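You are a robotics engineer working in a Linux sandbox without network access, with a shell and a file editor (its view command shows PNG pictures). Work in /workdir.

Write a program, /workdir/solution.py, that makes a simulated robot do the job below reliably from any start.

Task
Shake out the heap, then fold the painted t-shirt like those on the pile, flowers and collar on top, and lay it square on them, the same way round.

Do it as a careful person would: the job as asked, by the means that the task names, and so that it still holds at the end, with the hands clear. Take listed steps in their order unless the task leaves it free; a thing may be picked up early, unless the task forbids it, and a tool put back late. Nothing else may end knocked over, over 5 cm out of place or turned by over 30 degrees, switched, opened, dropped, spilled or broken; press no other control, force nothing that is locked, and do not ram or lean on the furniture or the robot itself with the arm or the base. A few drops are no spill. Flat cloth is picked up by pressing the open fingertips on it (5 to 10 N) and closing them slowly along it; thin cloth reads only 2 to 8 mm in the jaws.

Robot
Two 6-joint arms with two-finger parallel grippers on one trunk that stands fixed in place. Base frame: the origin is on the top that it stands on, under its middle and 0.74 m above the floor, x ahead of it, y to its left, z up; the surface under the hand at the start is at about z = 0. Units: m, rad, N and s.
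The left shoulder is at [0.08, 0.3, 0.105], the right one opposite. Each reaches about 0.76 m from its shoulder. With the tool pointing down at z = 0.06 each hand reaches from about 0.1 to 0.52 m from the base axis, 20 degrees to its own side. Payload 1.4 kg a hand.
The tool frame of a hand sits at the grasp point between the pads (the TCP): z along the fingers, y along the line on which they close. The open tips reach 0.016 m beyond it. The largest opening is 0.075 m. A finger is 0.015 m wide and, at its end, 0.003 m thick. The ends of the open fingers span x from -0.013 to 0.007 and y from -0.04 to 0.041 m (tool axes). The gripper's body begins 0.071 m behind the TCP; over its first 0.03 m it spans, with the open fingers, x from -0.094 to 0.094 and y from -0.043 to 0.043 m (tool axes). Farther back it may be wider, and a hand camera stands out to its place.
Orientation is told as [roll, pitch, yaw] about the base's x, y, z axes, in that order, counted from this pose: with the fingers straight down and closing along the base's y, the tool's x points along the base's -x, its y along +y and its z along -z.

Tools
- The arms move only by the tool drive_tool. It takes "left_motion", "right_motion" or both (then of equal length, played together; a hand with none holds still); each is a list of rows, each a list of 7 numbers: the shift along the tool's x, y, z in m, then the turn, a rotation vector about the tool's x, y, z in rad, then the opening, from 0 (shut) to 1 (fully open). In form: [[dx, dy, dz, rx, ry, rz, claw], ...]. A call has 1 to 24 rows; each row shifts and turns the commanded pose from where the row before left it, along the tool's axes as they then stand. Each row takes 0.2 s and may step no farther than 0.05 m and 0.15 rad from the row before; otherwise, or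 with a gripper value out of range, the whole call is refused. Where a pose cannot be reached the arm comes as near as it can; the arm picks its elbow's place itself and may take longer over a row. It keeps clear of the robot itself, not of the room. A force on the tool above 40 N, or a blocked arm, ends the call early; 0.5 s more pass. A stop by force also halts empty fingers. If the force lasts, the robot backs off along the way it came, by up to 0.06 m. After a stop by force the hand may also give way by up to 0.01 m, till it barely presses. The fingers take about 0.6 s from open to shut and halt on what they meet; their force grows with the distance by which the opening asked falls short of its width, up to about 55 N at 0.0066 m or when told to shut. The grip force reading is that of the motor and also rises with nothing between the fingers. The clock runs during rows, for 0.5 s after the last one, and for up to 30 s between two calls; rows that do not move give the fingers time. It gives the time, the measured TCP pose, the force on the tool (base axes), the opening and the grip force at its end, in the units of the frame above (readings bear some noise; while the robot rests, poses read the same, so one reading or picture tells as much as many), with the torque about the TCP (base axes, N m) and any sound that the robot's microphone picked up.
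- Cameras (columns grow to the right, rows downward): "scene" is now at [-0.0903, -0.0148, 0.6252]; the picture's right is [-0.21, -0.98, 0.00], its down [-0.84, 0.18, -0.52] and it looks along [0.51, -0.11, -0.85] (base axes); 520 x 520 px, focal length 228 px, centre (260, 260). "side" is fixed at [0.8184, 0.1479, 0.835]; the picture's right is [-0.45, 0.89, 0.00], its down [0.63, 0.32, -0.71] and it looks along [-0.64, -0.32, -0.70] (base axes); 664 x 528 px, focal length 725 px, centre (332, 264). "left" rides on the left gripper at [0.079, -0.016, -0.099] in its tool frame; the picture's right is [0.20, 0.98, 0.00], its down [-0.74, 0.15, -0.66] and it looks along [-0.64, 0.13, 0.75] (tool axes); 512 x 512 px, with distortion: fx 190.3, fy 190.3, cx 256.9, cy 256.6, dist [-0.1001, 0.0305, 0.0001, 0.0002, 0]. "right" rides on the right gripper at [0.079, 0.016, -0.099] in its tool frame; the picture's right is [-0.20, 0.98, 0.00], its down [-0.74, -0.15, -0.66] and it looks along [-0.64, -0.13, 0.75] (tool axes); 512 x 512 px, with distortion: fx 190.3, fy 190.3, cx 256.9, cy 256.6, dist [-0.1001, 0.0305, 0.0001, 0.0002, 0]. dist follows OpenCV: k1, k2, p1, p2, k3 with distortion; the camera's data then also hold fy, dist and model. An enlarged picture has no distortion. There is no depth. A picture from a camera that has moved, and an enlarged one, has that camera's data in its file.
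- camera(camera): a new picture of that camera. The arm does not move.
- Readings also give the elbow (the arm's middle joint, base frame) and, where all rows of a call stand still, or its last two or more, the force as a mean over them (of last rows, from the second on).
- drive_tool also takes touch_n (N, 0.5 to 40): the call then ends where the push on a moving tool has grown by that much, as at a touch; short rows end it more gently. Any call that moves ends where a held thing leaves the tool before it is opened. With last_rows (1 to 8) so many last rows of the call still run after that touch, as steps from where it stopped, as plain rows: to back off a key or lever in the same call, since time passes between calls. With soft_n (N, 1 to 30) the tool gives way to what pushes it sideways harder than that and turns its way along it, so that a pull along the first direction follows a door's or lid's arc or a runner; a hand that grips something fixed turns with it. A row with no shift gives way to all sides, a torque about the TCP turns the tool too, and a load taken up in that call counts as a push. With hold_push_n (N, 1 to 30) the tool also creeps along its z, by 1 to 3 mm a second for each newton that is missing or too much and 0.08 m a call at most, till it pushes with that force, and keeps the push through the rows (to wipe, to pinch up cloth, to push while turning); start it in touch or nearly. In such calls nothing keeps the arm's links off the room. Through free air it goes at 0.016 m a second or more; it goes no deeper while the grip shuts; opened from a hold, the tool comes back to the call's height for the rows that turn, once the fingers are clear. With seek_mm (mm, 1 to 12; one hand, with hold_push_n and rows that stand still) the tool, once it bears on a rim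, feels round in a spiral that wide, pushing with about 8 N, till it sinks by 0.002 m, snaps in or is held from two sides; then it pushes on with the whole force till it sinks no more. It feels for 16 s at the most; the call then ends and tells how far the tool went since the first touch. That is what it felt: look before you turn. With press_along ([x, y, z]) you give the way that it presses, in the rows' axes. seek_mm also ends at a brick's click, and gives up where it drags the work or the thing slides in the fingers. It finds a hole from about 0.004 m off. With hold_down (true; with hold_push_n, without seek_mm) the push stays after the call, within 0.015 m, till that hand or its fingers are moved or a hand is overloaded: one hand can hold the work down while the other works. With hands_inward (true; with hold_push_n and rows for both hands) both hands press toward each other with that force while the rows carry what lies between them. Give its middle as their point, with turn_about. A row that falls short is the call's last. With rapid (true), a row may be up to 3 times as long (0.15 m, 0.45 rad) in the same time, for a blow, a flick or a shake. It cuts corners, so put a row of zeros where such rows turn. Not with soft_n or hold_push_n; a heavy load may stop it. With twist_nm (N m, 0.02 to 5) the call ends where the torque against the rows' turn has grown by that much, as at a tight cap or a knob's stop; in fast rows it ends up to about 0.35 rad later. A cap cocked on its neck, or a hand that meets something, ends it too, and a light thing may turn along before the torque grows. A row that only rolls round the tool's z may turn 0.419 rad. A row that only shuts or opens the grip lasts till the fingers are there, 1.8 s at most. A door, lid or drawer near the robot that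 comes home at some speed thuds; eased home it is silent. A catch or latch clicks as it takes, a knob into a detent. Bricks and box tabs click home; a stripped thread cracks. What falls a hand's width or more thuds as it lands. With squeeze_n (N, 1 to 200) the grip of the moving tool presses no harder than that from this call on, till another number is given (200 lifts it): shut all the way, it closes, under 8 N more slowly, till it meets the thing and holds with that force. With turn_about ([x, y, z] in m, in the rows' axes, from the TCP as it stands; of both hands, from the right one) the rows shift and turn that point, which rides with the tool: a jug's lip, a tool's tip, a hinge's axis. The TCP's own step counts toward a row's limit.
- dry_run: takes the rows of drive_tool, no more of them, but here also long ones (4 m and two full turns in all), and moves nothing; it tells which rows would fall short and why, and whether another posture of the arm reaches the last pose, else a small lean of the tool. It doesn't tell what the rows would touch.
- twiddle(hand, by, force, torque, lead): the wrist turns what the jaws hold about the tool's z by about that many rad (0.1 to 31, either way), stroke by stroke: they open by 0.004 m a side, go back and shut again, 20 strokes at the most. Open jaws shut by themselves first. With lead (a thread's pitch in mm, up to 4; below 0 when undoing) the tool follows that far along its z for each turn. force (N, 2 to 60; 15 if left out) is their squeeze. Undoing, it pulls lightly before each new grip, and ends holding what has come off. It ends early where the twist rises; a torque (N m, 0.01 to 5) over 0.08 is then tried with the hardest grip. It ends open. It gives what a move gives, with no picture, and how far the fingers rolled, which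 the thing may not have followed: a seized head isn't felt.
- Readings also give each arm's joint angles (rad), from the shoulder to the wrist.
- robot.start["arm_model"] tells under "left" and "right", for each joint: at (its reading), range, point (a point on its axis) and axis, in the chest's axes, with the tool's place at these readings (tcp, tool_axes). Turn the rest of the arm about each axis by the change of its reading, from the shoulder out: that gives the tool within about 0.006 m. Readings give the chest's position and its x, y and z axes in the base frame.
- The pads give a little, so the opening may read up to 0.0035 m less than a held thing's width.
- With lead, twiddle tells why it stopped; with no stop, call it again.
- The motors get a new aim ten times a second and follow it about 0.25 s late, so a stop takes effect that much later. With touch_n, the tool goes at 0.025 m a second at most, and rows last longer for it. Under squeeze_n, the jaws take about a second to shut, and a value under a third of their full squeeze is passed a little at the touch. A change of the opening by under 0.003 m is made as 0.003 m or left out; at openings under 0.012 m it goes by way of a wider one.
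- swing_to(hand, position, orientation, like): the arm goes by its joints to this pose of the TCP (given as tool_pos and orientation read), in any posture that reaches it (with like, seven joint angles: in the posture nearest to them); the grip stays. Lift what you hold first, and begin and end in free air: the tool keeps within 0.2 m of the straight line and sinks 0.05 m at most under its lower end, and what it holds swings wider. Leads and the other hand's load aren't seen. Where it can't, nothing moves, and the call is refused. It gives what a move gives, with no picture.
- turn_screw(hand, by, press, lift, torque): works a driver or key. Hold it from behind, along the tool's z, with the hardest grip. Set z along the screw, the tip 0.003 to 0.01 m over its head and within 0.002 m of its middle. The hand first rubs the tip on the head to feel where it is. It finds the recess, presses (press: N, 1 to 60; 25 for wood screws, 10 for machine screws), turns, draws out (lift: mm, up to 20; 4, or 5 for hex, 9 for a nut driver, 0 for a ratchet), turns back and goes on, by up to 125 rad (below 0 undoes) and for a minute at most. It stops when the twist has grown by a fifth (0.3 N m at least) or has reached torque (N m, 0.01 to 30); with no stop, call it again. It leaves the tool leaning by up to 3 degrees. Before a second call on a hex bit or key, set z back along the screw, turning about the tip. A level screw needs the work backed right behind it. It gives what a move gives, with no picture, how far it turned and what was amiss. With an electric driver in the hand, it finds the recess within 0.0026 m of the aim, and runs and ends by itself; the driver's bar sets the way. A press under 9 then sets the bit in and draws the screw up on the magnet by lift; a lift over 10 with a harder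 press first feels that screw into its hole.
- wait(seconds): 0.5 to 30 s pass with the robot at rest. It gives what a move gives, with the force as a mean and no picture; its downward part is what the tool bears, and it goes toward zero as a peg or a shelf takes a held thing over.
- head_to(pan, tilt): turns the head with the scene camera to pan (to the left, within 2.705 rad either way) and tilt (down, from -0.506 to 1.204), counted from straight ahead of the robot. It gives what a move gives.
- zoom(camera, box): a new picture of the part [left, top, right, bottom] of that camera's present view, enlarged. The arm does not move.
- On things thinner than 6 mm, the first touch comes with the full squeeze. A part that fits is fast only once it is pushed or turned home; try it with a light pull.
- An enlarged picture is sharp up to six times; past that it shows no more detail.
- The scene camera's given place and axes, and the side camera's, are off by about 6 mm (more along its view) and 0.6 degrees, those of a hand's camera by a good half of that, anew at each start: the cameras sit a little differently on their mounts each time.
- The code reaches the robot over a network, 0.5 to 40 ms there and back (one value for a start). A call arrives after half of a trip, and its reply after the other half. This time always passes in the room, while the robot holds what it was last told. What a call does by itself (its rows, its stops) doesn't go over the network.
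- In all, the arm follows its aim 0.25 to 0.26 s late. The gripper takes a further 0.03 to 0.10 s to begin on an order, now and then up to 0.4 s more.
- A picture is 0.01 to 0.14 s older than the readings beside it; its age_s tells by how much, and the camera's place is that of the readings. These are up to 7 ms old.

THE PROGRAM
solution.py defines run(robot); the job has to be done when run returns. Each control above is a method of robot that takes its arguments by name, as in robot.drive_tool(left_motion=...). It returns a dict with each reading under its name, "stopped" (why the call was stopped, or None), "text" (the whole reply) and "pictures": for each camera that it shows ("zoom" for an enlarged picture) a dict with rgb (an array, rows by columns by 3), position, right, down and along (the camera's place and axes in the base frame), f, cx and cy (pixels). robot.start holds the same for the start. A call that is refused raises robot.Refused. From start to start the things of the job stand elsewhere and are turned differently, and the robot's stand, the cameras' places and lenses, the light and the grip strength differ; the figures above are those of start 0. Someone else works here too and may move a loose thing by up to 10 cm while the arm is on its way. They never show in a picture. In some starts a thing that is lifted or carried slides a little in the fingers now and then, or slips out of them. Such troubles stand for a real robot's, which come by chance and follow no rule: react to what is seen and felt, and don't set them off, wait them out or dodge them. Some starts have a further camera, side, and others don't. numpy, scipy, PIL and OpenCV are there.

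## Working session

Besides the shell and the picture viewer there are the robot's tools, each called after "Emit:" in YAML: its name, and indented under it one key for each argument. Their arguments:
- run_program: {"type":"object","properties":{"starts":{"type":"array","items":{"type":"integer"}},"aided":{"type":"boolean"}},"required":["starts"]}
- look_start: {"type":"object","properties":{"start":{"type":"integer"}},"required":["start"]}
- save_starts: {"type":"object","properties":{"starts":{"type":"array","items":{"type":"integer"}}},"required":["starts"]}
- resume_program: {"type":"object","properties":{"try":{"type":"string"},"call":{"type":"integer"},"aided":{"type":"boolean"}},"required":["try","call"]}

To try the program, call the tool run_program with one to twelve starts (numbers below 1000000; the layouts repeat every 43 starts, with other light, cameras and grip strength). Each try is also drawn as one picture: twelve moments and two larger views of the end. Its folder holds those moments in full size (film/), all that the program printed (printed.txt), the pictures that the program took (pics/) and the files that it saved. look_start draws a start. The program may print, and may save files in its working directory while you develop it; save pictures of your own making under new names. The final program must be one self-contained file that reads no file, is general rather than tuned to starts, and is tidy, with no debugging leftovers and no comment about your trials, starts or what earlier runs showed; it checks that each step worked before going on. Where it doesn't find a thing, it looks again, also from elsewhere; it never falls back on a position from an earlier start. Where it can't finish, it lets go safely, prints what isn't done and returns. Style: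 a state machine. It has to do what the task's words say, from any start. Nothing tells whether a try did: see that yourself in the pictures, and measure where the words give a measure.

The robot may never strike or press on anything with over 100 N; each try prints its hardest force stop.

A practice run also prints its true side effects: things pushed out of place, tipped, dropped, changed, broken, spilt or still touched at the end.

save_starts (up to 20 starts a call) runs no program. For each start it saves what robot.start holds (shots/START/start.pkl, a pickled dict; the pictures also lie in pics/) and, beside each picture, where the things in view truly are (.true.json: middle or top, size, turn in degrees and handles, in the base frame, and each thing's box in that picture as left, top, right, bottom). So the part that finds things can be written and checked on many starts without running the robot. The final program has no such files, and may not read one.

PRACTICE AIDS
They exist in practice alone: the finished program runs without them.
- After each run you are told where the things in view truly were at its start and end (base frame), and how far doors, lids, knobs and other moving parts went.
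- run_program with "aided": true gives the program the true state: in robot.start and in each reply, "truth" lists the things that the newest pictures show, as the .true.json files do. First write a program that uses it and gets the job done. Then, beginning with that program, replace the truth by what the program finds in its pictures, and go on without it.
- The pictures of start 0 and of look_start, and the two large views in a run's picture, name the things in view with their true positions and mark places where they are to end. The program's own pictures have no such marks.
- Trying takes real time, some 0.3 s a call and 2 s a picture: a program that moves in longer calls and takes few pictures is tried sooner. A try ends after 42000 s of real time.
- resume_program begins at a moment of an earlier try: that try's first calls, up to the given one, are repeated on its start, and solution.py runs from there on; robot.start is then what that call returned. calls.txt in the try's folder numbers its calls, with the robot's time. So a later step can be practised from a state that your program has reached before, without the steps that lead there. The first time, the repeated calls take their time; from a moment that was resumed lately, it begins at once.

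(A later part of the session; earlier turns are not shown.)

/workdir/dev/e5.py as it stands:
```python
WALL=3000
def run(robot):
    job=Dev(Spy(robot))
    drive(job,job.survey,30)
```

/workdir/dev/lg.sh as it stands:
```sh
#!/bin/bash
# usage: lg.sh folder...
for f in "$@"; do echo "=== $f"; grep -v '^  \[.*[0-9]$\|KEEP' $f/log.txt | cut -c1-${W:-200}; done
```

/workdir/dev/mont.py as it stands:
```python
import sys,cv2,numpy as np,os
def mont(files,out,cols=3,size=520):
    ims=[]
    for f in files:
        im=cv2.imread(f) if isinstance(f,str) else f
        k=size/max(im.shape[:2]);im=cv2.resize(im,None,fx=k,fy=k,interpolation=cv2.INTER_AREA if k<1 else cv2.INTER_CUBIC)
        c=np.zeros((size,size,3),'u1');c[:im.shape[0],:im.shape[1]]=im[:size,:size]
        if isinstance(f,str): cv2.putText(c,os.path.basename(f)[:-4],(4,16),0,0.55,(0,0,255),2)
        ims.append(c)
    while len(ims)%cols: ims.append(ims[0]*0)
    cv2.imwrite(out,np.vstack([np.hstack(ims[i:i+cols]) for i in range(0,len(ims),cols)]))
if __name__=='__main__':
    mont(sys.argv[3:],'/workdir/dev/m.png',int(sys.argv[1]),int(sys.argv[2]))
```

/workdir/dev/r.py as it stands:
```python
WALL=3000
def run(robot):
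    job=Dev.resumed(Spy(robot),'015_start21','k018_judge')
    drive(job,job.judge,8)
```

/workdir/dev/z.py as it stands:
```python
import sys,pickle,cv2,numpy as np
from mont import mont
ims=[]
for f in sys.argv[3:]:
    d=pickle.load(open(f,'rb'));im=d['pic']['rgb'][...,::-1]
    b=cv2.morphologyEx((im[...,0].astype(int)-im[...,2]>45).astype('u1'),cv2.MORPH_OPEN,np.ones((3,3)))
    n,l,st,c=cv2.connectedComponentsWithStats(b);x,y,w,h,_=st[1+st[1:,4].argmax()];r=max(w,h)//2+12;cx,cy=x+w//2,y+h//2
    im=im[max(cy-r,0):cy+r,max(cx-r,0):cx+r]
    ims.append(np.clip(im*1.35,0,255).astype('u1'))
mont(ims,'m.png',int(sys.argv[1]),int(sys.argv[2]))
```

```bash
cd /workdir/dev && ./lg.sh ../runs/017_start21; python3 mont.py 4 400 ../runs/017_start21/k*.jpg
```

```text
=== ../runs/017_start21
STATE judge call 120 t 0 wall 3
TRUTH [[0.362, -0.207, 0.006], [0.435, -0.204, 0.012], [0.449, 0.151, 0.004], [0.218, 0.082, 0.011]] [0.188, 0.146, 0.002] 0.57 0.042
LOOK judge 3.8 area 0.086 pile [0.623 0.218] 184
STATE spread call 121 t 0 wall 5
SITE ['right', 'left'] [0.285 0.   ] 30.0 0.01 cpu 0.35
PINCH {'right': (array([ 0.432, -0.186]), array([ 0.  , -0.  ,  0.73])), 'left': (array([0.337, 0.162]), array([ 0.  , -0.  ,  0.92]))}
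STATE judge call 132 t 209.8 wall 184
TRUTH [[0.498, -0.098, 0.002], [0.362, -0.197, 0.016], [0.191, 0.095, 0.005], [0.403, 0.218, 0.001]] [0.172, 0.173, 0.002] 0.73 0.029
LOOK judge 3.7 area 0.11 pile [0.623 0.218] 184
STATE fold_side call 134 t 211.2 wall 186
PINCH {'left': (array([0.417, 0.218]), array([ 0. , -0. , -0.6])), 'right': (array([ 0.512, -0.078]), array([0.25, 0.2 , 0.66]))}
STATE fold_half call 140 t 222.6 wall 276
TRUTH [[0.442, -0.111, 0.025], [0.378, -0.189, 0.016], [0.194, 0.093, 0.005], [0.197, 0.067, 0.04]] [0.174, 0.174, 0.002] 0.48 0.048
LOOK fold_half  area 0.072 pile [0.623 0.218] 184
BOX [0.285 0.004] 37.0 [0.186 0.421]
PINCH {'left': (array([ 0.456, -0.116]), array([0.55, 0.51, 0.67])), 'right': (array([ 0.352, -0.194]), array([ 0.2 , -0.06, -0.29]))}
  faults [0.009] {'left': array([0.23, 0.18, 0.03]), 'right': array([0.13, 0.11, 0.03])}
STATE stack call 148 t 238.0 wall 391
TRUTH [[0.184, 0.199, 0.009], [0.138, 0.131, 0.028], [0.216, 0.081, 0.005], [0.202, 0.056, 0.038]] [0.196, 0.161, 0.002] 0.25 0.052
LOOK stack  area 0.038 pile [0.623 0.218] 184
BOX [0.23  0.089] 39.0 [0.182 0.222]
PINCH {'left': (array([0.295, 0.009]), array([-0.01, -0.84, -1.58]))}
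  [153 drive_tool wall 29 dt 2.8 t 247.3] L [0.2902, 0.0083, 0.0182] F[-0.8, 3.7, 0.6] w 0.007 !! ['stopped in row 6 (left hand): the held thing left the tool; the commanded pose is now the measured o
  faults [0.358] {'left': array([0.63, 0.08, 0.32])}
SETBACK the arms have no clear way
STATE recover call 155 t 249.5 wall 460
STATE judge call 156 t 251.1 wall 470
TRUTH [[0.196, 0.191, 0.002], [0.146, 0.122, 0.025], [0.225, 0.075, 0.005], [0.213, 0.048, 0.038]] [0.203, 0.154, 0.002] 0.25 0.051
LOOK judge  area 0.038 pile [0.623 0.218] 184
```

View /workdir/dev/m.png

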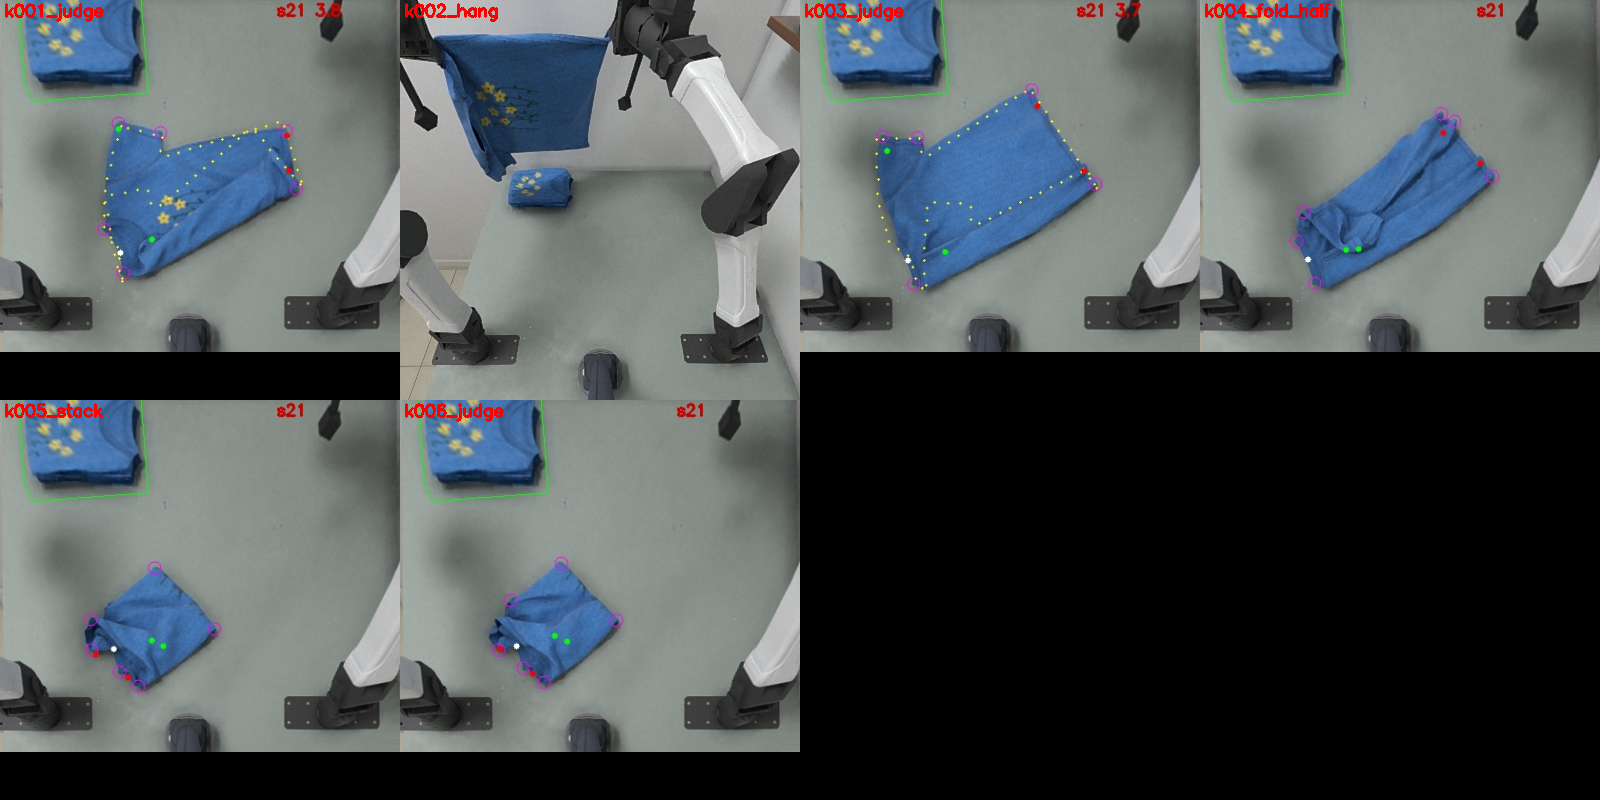

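```bash
cd /workdir/dev && python3 z.py 2 650 ../runs/017_start21/k00[3456]*.pkl; tail -42 ../runs/017_start21/log.txt | grep '^  \[' | cut -c1-200
```

```text
  [135 drive_tool wall 1 dt 2.1 t 213.3] L [0.4188, 0.2138, 0.069] F[0.4, 0.9, 1.8] w 0.0396 R [0.5161, -0.0792, 0.0667] F[5.7, 4.1, 2.0] w 0.0396
  [136 drive_tool wall 8 dt 1.5 t 214.8] L [0.4181, 0.2133, 0.0168] F[2.5, 0.1, 9.1] w 0.0396 R [0.5119, -0.0801, 0.0209] F[0.8, 1.7, 11.0] w 0.0396
  [137 drive_tool wall 20 dt 2.4 t 217.2] L [0.4183, 0.2128, 0.0168] F[-0.1, 0.8, 6.1] w 0.0019 R [0.5168, -0.0811, 0.0201] F[-3.7, -1.9, 8.2] w 0.0022
  [138 drive_tool wall 10 dt 1.1 t 218.3] L [0.4148, 0.2133, 0.0413] F[-0.2, -0.2, -1.7] w 0.0019 R [0.5089, -0.0864, 0.0379] F[1.6, 1.2, 0.7] w 0.0022
  [139 drive_tool wall 29 dt 2.8 t 221.1] L [0.2, 0.0703, 0.0431] F[2.1, -1.7, 0.3] w 0.0019 R [0.4435, -0.1309, 0.0347] F[2.8, 1.9, 0.3] w 0.0022
  [140 drive_tool wall 21 dt 1.5 t 222.6] L [0.1973, 0.0716, 0.0984] F[0.5, 0.2, -2.4] w 0.04 R [0.4406, -0.1336, 0.09] F[-4.0, -1.5, -2.2] w 0.0403
  [141 drive_tool wall 6 dt 1.5 t 224.1] L [0.3558, 0.3194, 0.173] F[-3.0, -1.0, -3.1] w 0.04 R [0.5801, -0.1982, 0.1712] F[1.0, 1.0, 0.7] w 0.0403
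  [143 drive_tool wall 2 dt 2.8 t 226.9] L [0.4536, -0.1076, 0.0653] F[6.0, -3.9, 0.9] w 0.04 R [0.3578, -0.1981, 0.0578] F[3.4, 1.1, 0.4] w 0.0403
  [144 drive_tool wall 15 dt 1.5 t 228.4] L [0.4664, -0.1294, 0.024] F[4.0, -1.4, 7.5] w 0.04 R [0.3522, -0.1996, 0.0205] F[-0.2, -2.1, 16.7] w 0.0403
  [145 drive_tool wall 27 dt 2.4 t 230.8] L [0.4641, -0.1325, 0.0225] F[-3.2, 1.8, 7.8] w 0.0048 R [0.3513, -0.1937, 0.0199] F[-4.1, -1.0, 14.5] w 0.0056
  [146 drive_tool wall 17 dt 1.8 t 232.6] L [0.4521, -0.1109, 0.0411] F[-2.3, 0.9, -1.1] w 0.0022 R [0.3499, -0.1992, 0.036] F[-0.4, -0.4, -0.8] w 0.003
  [147 drive_tool wall 34 dt 3.9 t 236.5] L [0.2285, 0.177, 0.0524] F[0.4, -0.4, -0.1] w 0.0019 R [0.1379, 0.1067, 0.0476] F[0.4, 0.0, -0.4] w 0.003
  [148 drive_tool wall 14 dt 1.5 t 238.0] L [0.2268, 0.1811, 0.1094] F[-1.2, -0.2, -1.7] w 0.0403 R [0.1385, 0.1073, 0.0991] F[0.0, -1.7, -2.2] w 0.0396
  [149 drive_tool wall 6 dt 2.8 t 240.8] L [0.3524, 0.3265, 0.1719] F[-1.2, -0.2, -2.0] w 0.0403 R [0.58, -0.2004, 0.171] F[3.5, 1.3, 2.8] w 0.0396
  [151 drive_tool wall 1 dt 2.0 t 242.8] L [0.2834, 0.0022, 0.0736] F[-0.2, 0.8, 0.1] w 0.0503
  [152 drive_tool wall 11 dt 1.7 t 244.5] L [0.2885, 0.0024, 0.017] F[-3.2, 2.3, 10.0] w 0.0503
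  [153 drive_tool wall 29 dt 2.8 t 247.3] L [0.2902, 0.0083, 0.0182] F[-0.8, 3.7, 0.6] w 0.007 !! ['stopped in row 6 (left hand): the held thing left the tool; the commanded pose is now the measured o
  [154 drive_tool wall 11 dt 1.1 t 248.4] L [0.2906, 0.007, 0.0143] F[-2.1, 1.6, 11.7] w 0.003
  [155 drive_tool wall 10 dt 1.1 t 249.5] L [0.2841, 0.0032, 0.0265] F[0.1, 1.4, -0.6] w 0.003
  [156 drive_tool wall 10 dt 1.6 t 251.1] L [0.2852, 0.0011, 0.0673] F[0.4, 0.7, -0.8] w 0.04
  [157 drive_tool wall 1 dt 1.7 t 252.8] L [0.3574, 0.3243, 0.1613] F[-0.5, -0.3, -1.6] w 0.04
```

View /workdir/dev/m.png

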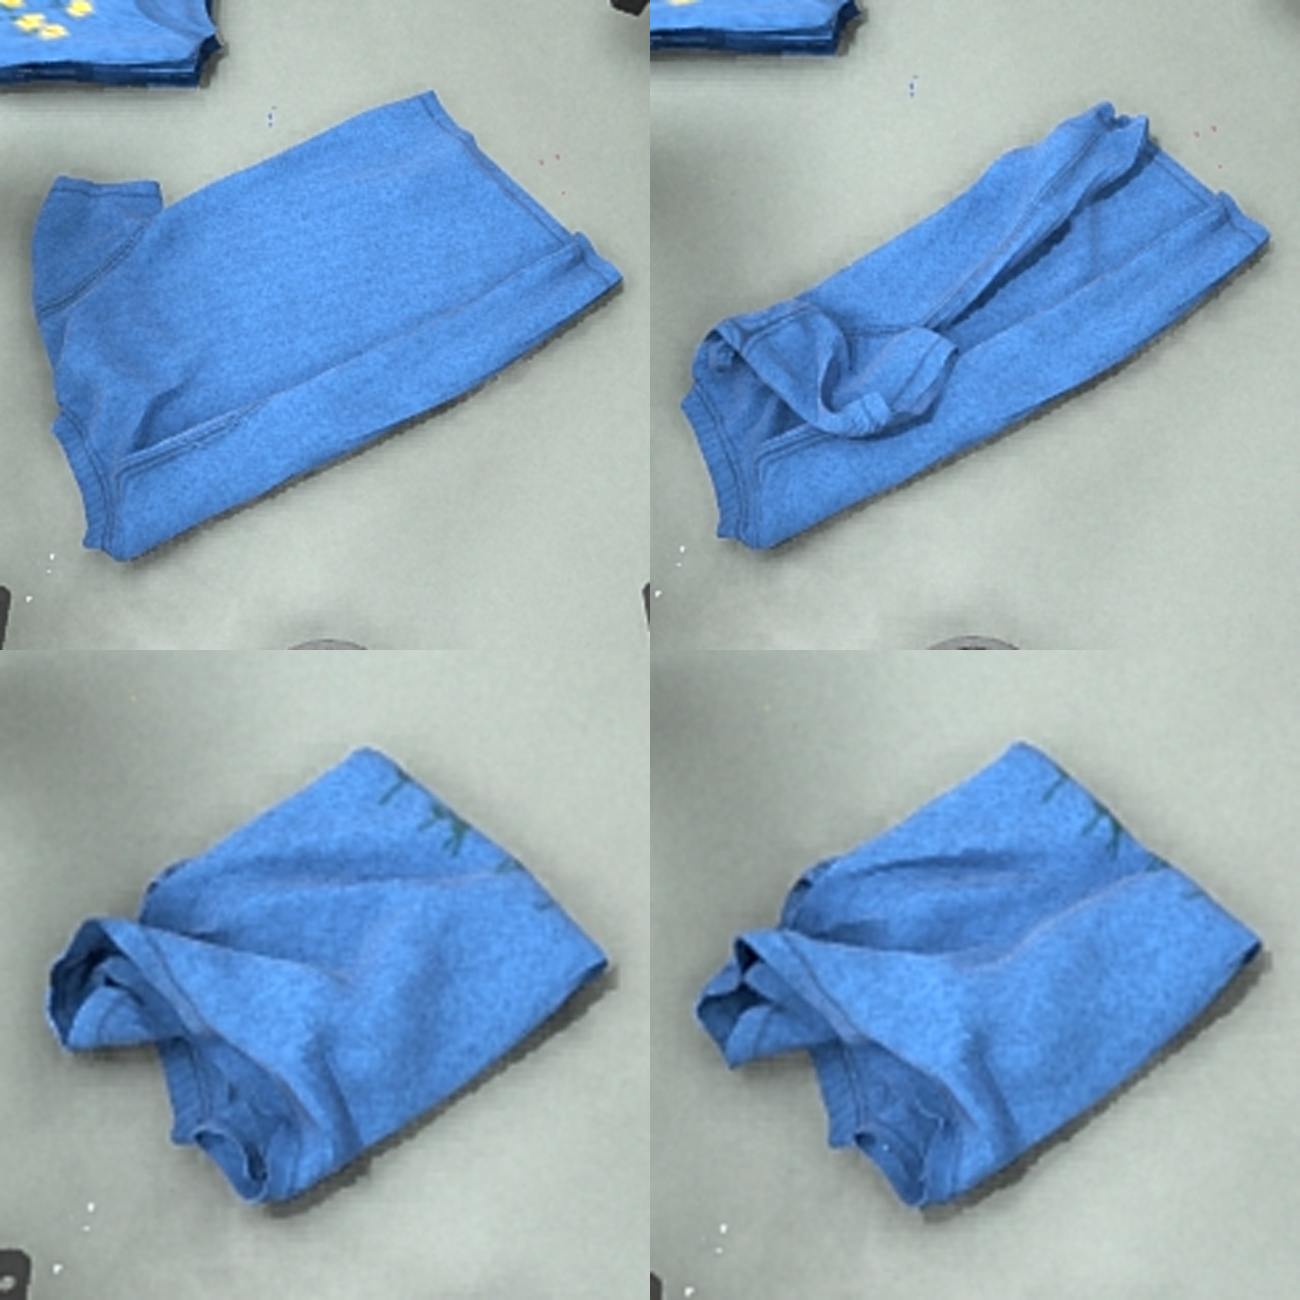

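```bash
cd /workdir/dev; wc -l p*.py e3.py r.py e5.py hook.py; cat p1.py
```

```text
  254 p1.py
  349 p2.py
  277 p3.py
  233 p4.py
  258 p5.py
   87 e3.py
    4 r.py
    4 e5.py
   31 hook.py
 1497 total
"""Shake out a t-shirt, fold it like those on the pile and lay it on them."""
import cv2
import numpy as np
from scipy import ndimage, sparse
from scipy.optimize import least_squares
from scipy.sparse.csgraph import dijkstra
from scipy.spatial.transform import Rotation

HANDS = ("left", "right")
OTHER = {"left": "right", "right": "left"}
SIDE = {"left": 1.0, "right": -1.0}
UP = np.array([0.0, 0.0, 1.0])


class Setback(Exception):
    """A step did not work; the state machine looks again and decides anew."""


# ---------------------------------------------------------------- geometry

def unit(v):
    return np.asarray(v, float) / max(np.linalg.norm(v), 1e-9)


def norm(v):
    return np.linalg.norm(v, axis=-1)


def across(v):
    return np.stack([-v[..., 1], v[..., 0]], -1)


def heading(angle):
    return np.stack([np.cos(angle), np.sin(angle)], -1)


def bearing(v):
    return np.arctan2(v[..., 1], v[..., 0])


def spun(v, angle):
    return v * np.cos(angle)[..., None] + across(v) * np.sin(angle)[..., None]


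def wrap(angle):
    return (angle + np.pi) % (2 * np.pi) - np.pi


def at(xy, z):
    xy = np.asarray(xy, float)
    return np.stack(np.broadcast_arrays(xy[..., 0], xy[..., 1], z), -1)


def turn(axis, angle):
    """Rotation matrices about the x (0), y (1) or z (2) axis."""
    angle = np.asarray(angle, float)
    i, j = (axis + 1) % 3, (axis + 2) % 3
    m = np.zeros(angle.shape + (3, 3))
    m[..., axis, axis] = 1
    m[..., i, i] = m[..., j, j] = np.cos(angle)
    m[..., j, i] = np.sin(angle)
    m[..., i, j] = -np.sin(angle)
    return m


def rotvec(start, end):
    return Rotation.from_matrix(start.T @ end).as_rotvec()


# -------------------------------------------------------------- kinematics
# Poses are those of the point between the fingertips.

DOWN = np.diag([-1.0, 1.0, -1.0])
BASE = {"left": np.array([0.06, 0.3]), "right": np.array([0.06, -0.3])}
SHOULDER = (0.02, 0.105)
UPPER_ARM, FOREARM, FOREARM_BEND, WRIST = 0.264, 0.2522, 0.2402, 0.074
TIP = np.array([0.002, 0.0, 0.016])
WRIST_TO_TIP = np.array([0.044, 0.0, 0.1663]) + TIP
JOINT_LOW = np.array([-2.5, -1.536, 0.5, -1.536, -1.536, -2.059])
JOINT_HIGH = np.array([2.5, 2.059, 3.054, 1.536, 1.536, 2.059])
OPENING = 0.075


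def inverse(hand, point, axes):
    """Joint angles for one pose or a stack of them; a straight elbow if too far."""
    wrist = point - axes @ WRIST_TO_TIP
    dx, dy = wrist[..., 0] - BASE[hand][0], wrist[..., 1] - BASE[hand][1]
    swing = np.arctan2(dy, dx)
    m = turn(2, -swing) @ axes
    pitch = (np.arctan2(m[..., 0, 2], m[..., 2, 2]) + 1.2) % (2 * np.pi) - 1.2
    out = np.hypot(dx, dy) - SHOULDER[0] - WRIST * np.sin(pitch)
    up = wrist[..., 2] - SHOULDER[1] - WRIST * np.cos(pitch)
    bend = np.arccos(np.clip((out ** 2 + up ** 2 - UPPER_ARM ** 2 - FOREARM ** 2)
                             / (2 * UPPER_ARM * FOREARM), -1, 1))
    shoulder = np.arctan2(out, up) - np.arctan2(FOREARM * np.sin(bend), UPPER_ARM + FOREARM * np.cos(bend))
    elbow = bend + FOREARM_BEND
    return np.stack([swing, shoulder, elbow, pitch - shoulder - elbow,
                     -np.arcsin(np.clip(m[..., 1, 2], -1, 1)),
                     np.arctan2(m[..., 1, 0], m[..., 1, 1])], -1)


BALLS = np.array([0.095, 0.046, 0.035, 0.065, 0.05, 0.05, 0.04, 0.048, 0.035, 0.046, 0.05, 0.037, 0.015, 0.012])
POLE = np.array([[0.0, 0.0, 0.02], [-0.01, 0.0, 0.08], [-0.025, 0.0, 0.16], [-0.04, 0.0, 0.24], [-0.055, 0.0, 0.32]])
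POLE_BALLS = np.array([0.085, 0.065, 0.055, 0.04, 0.035])


def forward(hand, q):
    """Fingertip point, tool axes and the middles of the balls that wrap the arm from foot to tip."""
    swing = q[..., 0]

    def link(length, angle):
        return length * np.stack([np.sin(angle) * np.cos(swing), np.sin(angle) * np.sin(swing), np.cos(angle)], -1)

    fore = q[..., 1] + q[..., 2]
    pitch = fore + q[..., 3]
    axes = turn(2, swing) @ turn(1, pitch) @ turn(0, q[..., 4]) @ turn(2, q[..., 5])
    shoulder = at(BASE[hand], SHOULDER[1]) + link(SHOULDER[0], np.pi / 2 + 0 * swing)
    elbow = shoulder + link(UPPER_ARM, q[..., 1])
    hump = elbow + link(0.04, fore - np.pi / 2)
    end = elbow + link(FOREARM, fore - FOREARM_BEND)
    wrist = end + link(WRIST, pitch)
    tip = wrist + axes @ WRIST_TO_TIP
    balls = [at(BASE[hand], 0.02) + 0 * tip, shoulder, (2 * shoulder + elbow) / 3, (shoulder + 2 * elbow) / 3,
             hump, (2 * hump + end) / 3, (hump + 2 * end) / 3, end, wrist, wrist + link(0.04, pitch - np.pi / 2),
             tip + axes @ [-0.048, 0, -0.11], tip + axes @ [-0.017, 0, -0.056],
             tip + axes @ [0.077, -0.016 * SIDE[hand], -0.115], tip + axes @ [0, 0, -0.006]]
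    return tip, axes, np.stack(balls, -2)


def gap(these, their_radii, those, radii):
    """The least gap between two sets of balls."""
    return (norm(these[..., :, None, :] - those[..., None, :, :]) - their_radii[:, None] - radii).min((-1, -2))


def crowding(left, right):
    """By how much the two arms in these poses come too near each other."""
    balls = [forward(hand, inverse(hand, *pose))[2] for hand, pose in zip(HANDS, (left, right))]
    return (0.03 - gap(balls[0], BALLS, balls[1], BALLS)).clip(0)


class Room:
    """The table top as four edges, and the walls that stand along some of them."""
    SHELF_DEPTH, SHELF_HEIGHT = 0.115, 0.435

    def __init__(self, normals, offsets, walled):
        self.normals, self.offsets, self.walled = normals, offsets, walled
        self.hemmed_in = {hand: self.from_walls(BASE[hand]) < 0.25 for hand in HANDS}

    def from_walls(self, xy):
        return (self.offsets - xy @ self.normals.T)[..., self.walled].min(-1, initial=1.0)

    def inside(self, xy):
        """How far points lie inside the table's edges."""
        return (self.offsets - np.asarray(xy)[..., :2] @ self.normals.T).min(-1)

    def clearance(self, balls):
        """The least gap between the arm and a wall, or a shelf that the wall may carry."""
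        apart = self.offsets[self.walled] - balls[..., 4:, :2] @ self.normals[self.walled].T
        beside, below = apart - self.SHELF_DEPTH, self.SHELF_HEIGHT - balls[..., 4:, 2:]
        shelf = np.where((beside > 0) & (below > 0), np.hypot(beside, below), np.maximum(beside, below))
        return (np.minimum(apart - 0.02, shelf) - BALLS[4:, None]).min((-1, -2), initial=1.0)

    def fault(self, hand, point, axes):
        """Zero where the arm can take a pose in safety, else a measure of what is amiss."""
        q = inverse(hand, point, axes)
        tip, _, balls = forward(hand, q)
        limits = np.maximum(JOINT_LOW + 0.05 - q, q - JOINT_HIGH + 0.05).clip(0).sum(-1)
        limits += self.hemmed_in[hand] * (-q[..., 1]).clip(0)
        low = (BALLS[4:-1] - 0.005 + np.minimum(point[..., 2:], 0) - balls[..., 4:-1, 2]).clip(0).max(-1)
        own = np.minimum(gap(balls[..., 7:, :], BALLS[7:], balls[..., :4, :], BALLS[:4]) - 0.02,
                         gap(balls[..., 4:, :], BALLS[4:], POLE, POLE_BALLS) - 0.005)
        outward = point[..., :2] - BASE[hand]
        folded = (0.07 - ((balls[..., 8, :2] - BASE[hand]) * outward).sum(-1) / (norm(outward) + 1e-6)).clip(0)
        return (folded + 0.3 * limits + (norm(tip - point) - 1e-4).clip(0) + low
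                + 2 * (0.02 - self.clearance(balls)).clip(0) + (-own).clip(0) + (0.13 - norm(outward)).clip(0))

    def lean(self, hand, point, angles):
        """The attitude leant in or out as little as lets the arm reach the point, and the fault left."""
        angles = np.clip(angles, [-1.2, -1.3, -1.9], [2.2, 1.3, 1.9])
        if self.fault(hand, point, tool_axes(hand, point, angles)) == 0:
            return angles, 0.0
        options = np.tile(angles, (90, 1))
        options[:, 0] = np.linspace(-0.8, 2.0, 90)
        faults = self.fault(hand, point, tool_axes(hand, point, options))
        best = np.argmin(faults * 200 + np.abs(options[:, 0] - angles[0]))
        return options[best], faults[best]

    def lean_along(self, hand, points, angles):
        """The attitudes along a way, leant smoothly in or out where reach and walls demand it."""
        if self.fault(hand, points, tool_axes(hand, points, angles))[1:].max() < 1e-3:
            return angles
        leans = np.arange(-20, 21) * 0.04
        options = angles[:, None] + leans[:, None] * [1, 0, 0]
        costs = 200 * self.fault(hand, points[:, None], tool_axes(hand, points[:, None], options)) + np.abs(leans)
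        costs[0, leans != 0] = np.inf
        costs[-1] *= 20
        change = np.abs(leans[:, None] - leans)
        change = np.where(change < 0.13, 10 * change ** 2, np.inf)
        for i in range(1, len(costs)):
            costs[i] += (costs[i - 1] + change).min(1)
        picks = [costs[-1].argmin()]
        for row in costs[-2::-1]:
            picks.append((row + change[picks[-1]]).argmin())
        return options[np.arange(len(points)), picks[::-1]]


def tool_axes(hand, point, angles):
    """Tool axes from an attitude: outward tilt, sideways tilt and roll in the arm's own plane."""
    angles = np.asarray(angles, float)
    return (turn(2, bearing(np.asarray(point)[..., :2] - BASE[hand])) @ turn(1, np.pi - angles[..., 0])
            @ turn(0, angles[..., 1]) @ turn(2, angles[..., 2]))


def attitude(hand, point, axes):
    m = turn(2, -bearing(np.asarray(point)[..., :2] - BASE[hand])) @ axes
    return np.stack([np.arctan2(m[..., 0, 2], -m[..., 2, 2]), -np.arcsin(np.clip(m[..., 1, 2], -1, 1)),
                     np.arctan2(m[..., 1, 0], m[..., 1, 1])], -1)


class Reach:
    """A table of how hard it is for each hand to bring its fingertips to a point."""
    LOW, STEP, SHAPE = np.array([-0.06, -0.57, 0.0]), np.array([0.025, 0.025, 0.06]), (33, 47, 12)

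    def __init__(self, room):
        self.points = points = self.LOW + self.STEP * np.moveaxis(np.indices(self.SHAPE), 0, -1)
        self.costs = {}
        for hand in HANDS:
            costs = np.full(self.SHAPE, 10.0)
            for tilt in np.arange(-0.64, 1.9, 0.08):
                axes = tool_axes(hand, points, [tilt, 0, 0])
                awkward = 1.5 * (abs(tilt) - 0.3 - 4 * points[..., 2]).clip(0)
                hopeful = (costs > awkward) & (inverse(hand, points, axes)[..., 3] < JOINT_HIGH[3])
                faults = room.fault(hand, points[hopeful], axes[hopeful])
                costs[hopeful] = np.minimum(costs[hopeful], awkward[hopeful] + 100 * faults)
            self.costs[hand] = costs

    def cost(self, hand, points):
        cells = np.moveaxis((points - self.LOW) / self.STEP, -1, 0)
        return ndimage.map_coordinates(self.costs[hand], cells.reshape(3, -1), order=1, cval=10).reshape(cells.shape[1:])

    def route(self, hand, start, goal):
        """A few points by which the hand gets round what is in its way, well above the table where it can."""
        points, numbers = self.points.reshape(-1, 3), np.arange(np.prod(self.SHAPE)).reshape(self.SHAPE)
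        tolls = 1 + 10 * self.costs[hand].ravel() + 10 * (points[:, 2] < 0.03) + 0.5 * (points[:, 2] < 0.09)
        padded = np.pad(numbers, 1, mode="edge")
        here = np.tile(numbers.ravel(), 27)
        there = np.concatenate([padded[i:, j:, k:][tuple(map(slice, self.SHAPE))].ravel() for i, j, k in np.ndindex(3, 3, 3)])
        graph = sparse.csr_matrix((norm(points[here] - points[there]) * (tolls[here] + tolls[there]), (here, there)))
        first, last = (np.argmin(norm(points - end) + 0.003 * tolls) for end in (start, goal))
        ahead = dijkstra(graph, indices=last, return_predecessors=True)[1]
        path = [first]
        while path[-1] != last:
            path.append(ahead[path[-1]])
        return ndimage.uniform_filter1d(points[path], 3, axis=0, mode="nearest")[1:-1:3]
```

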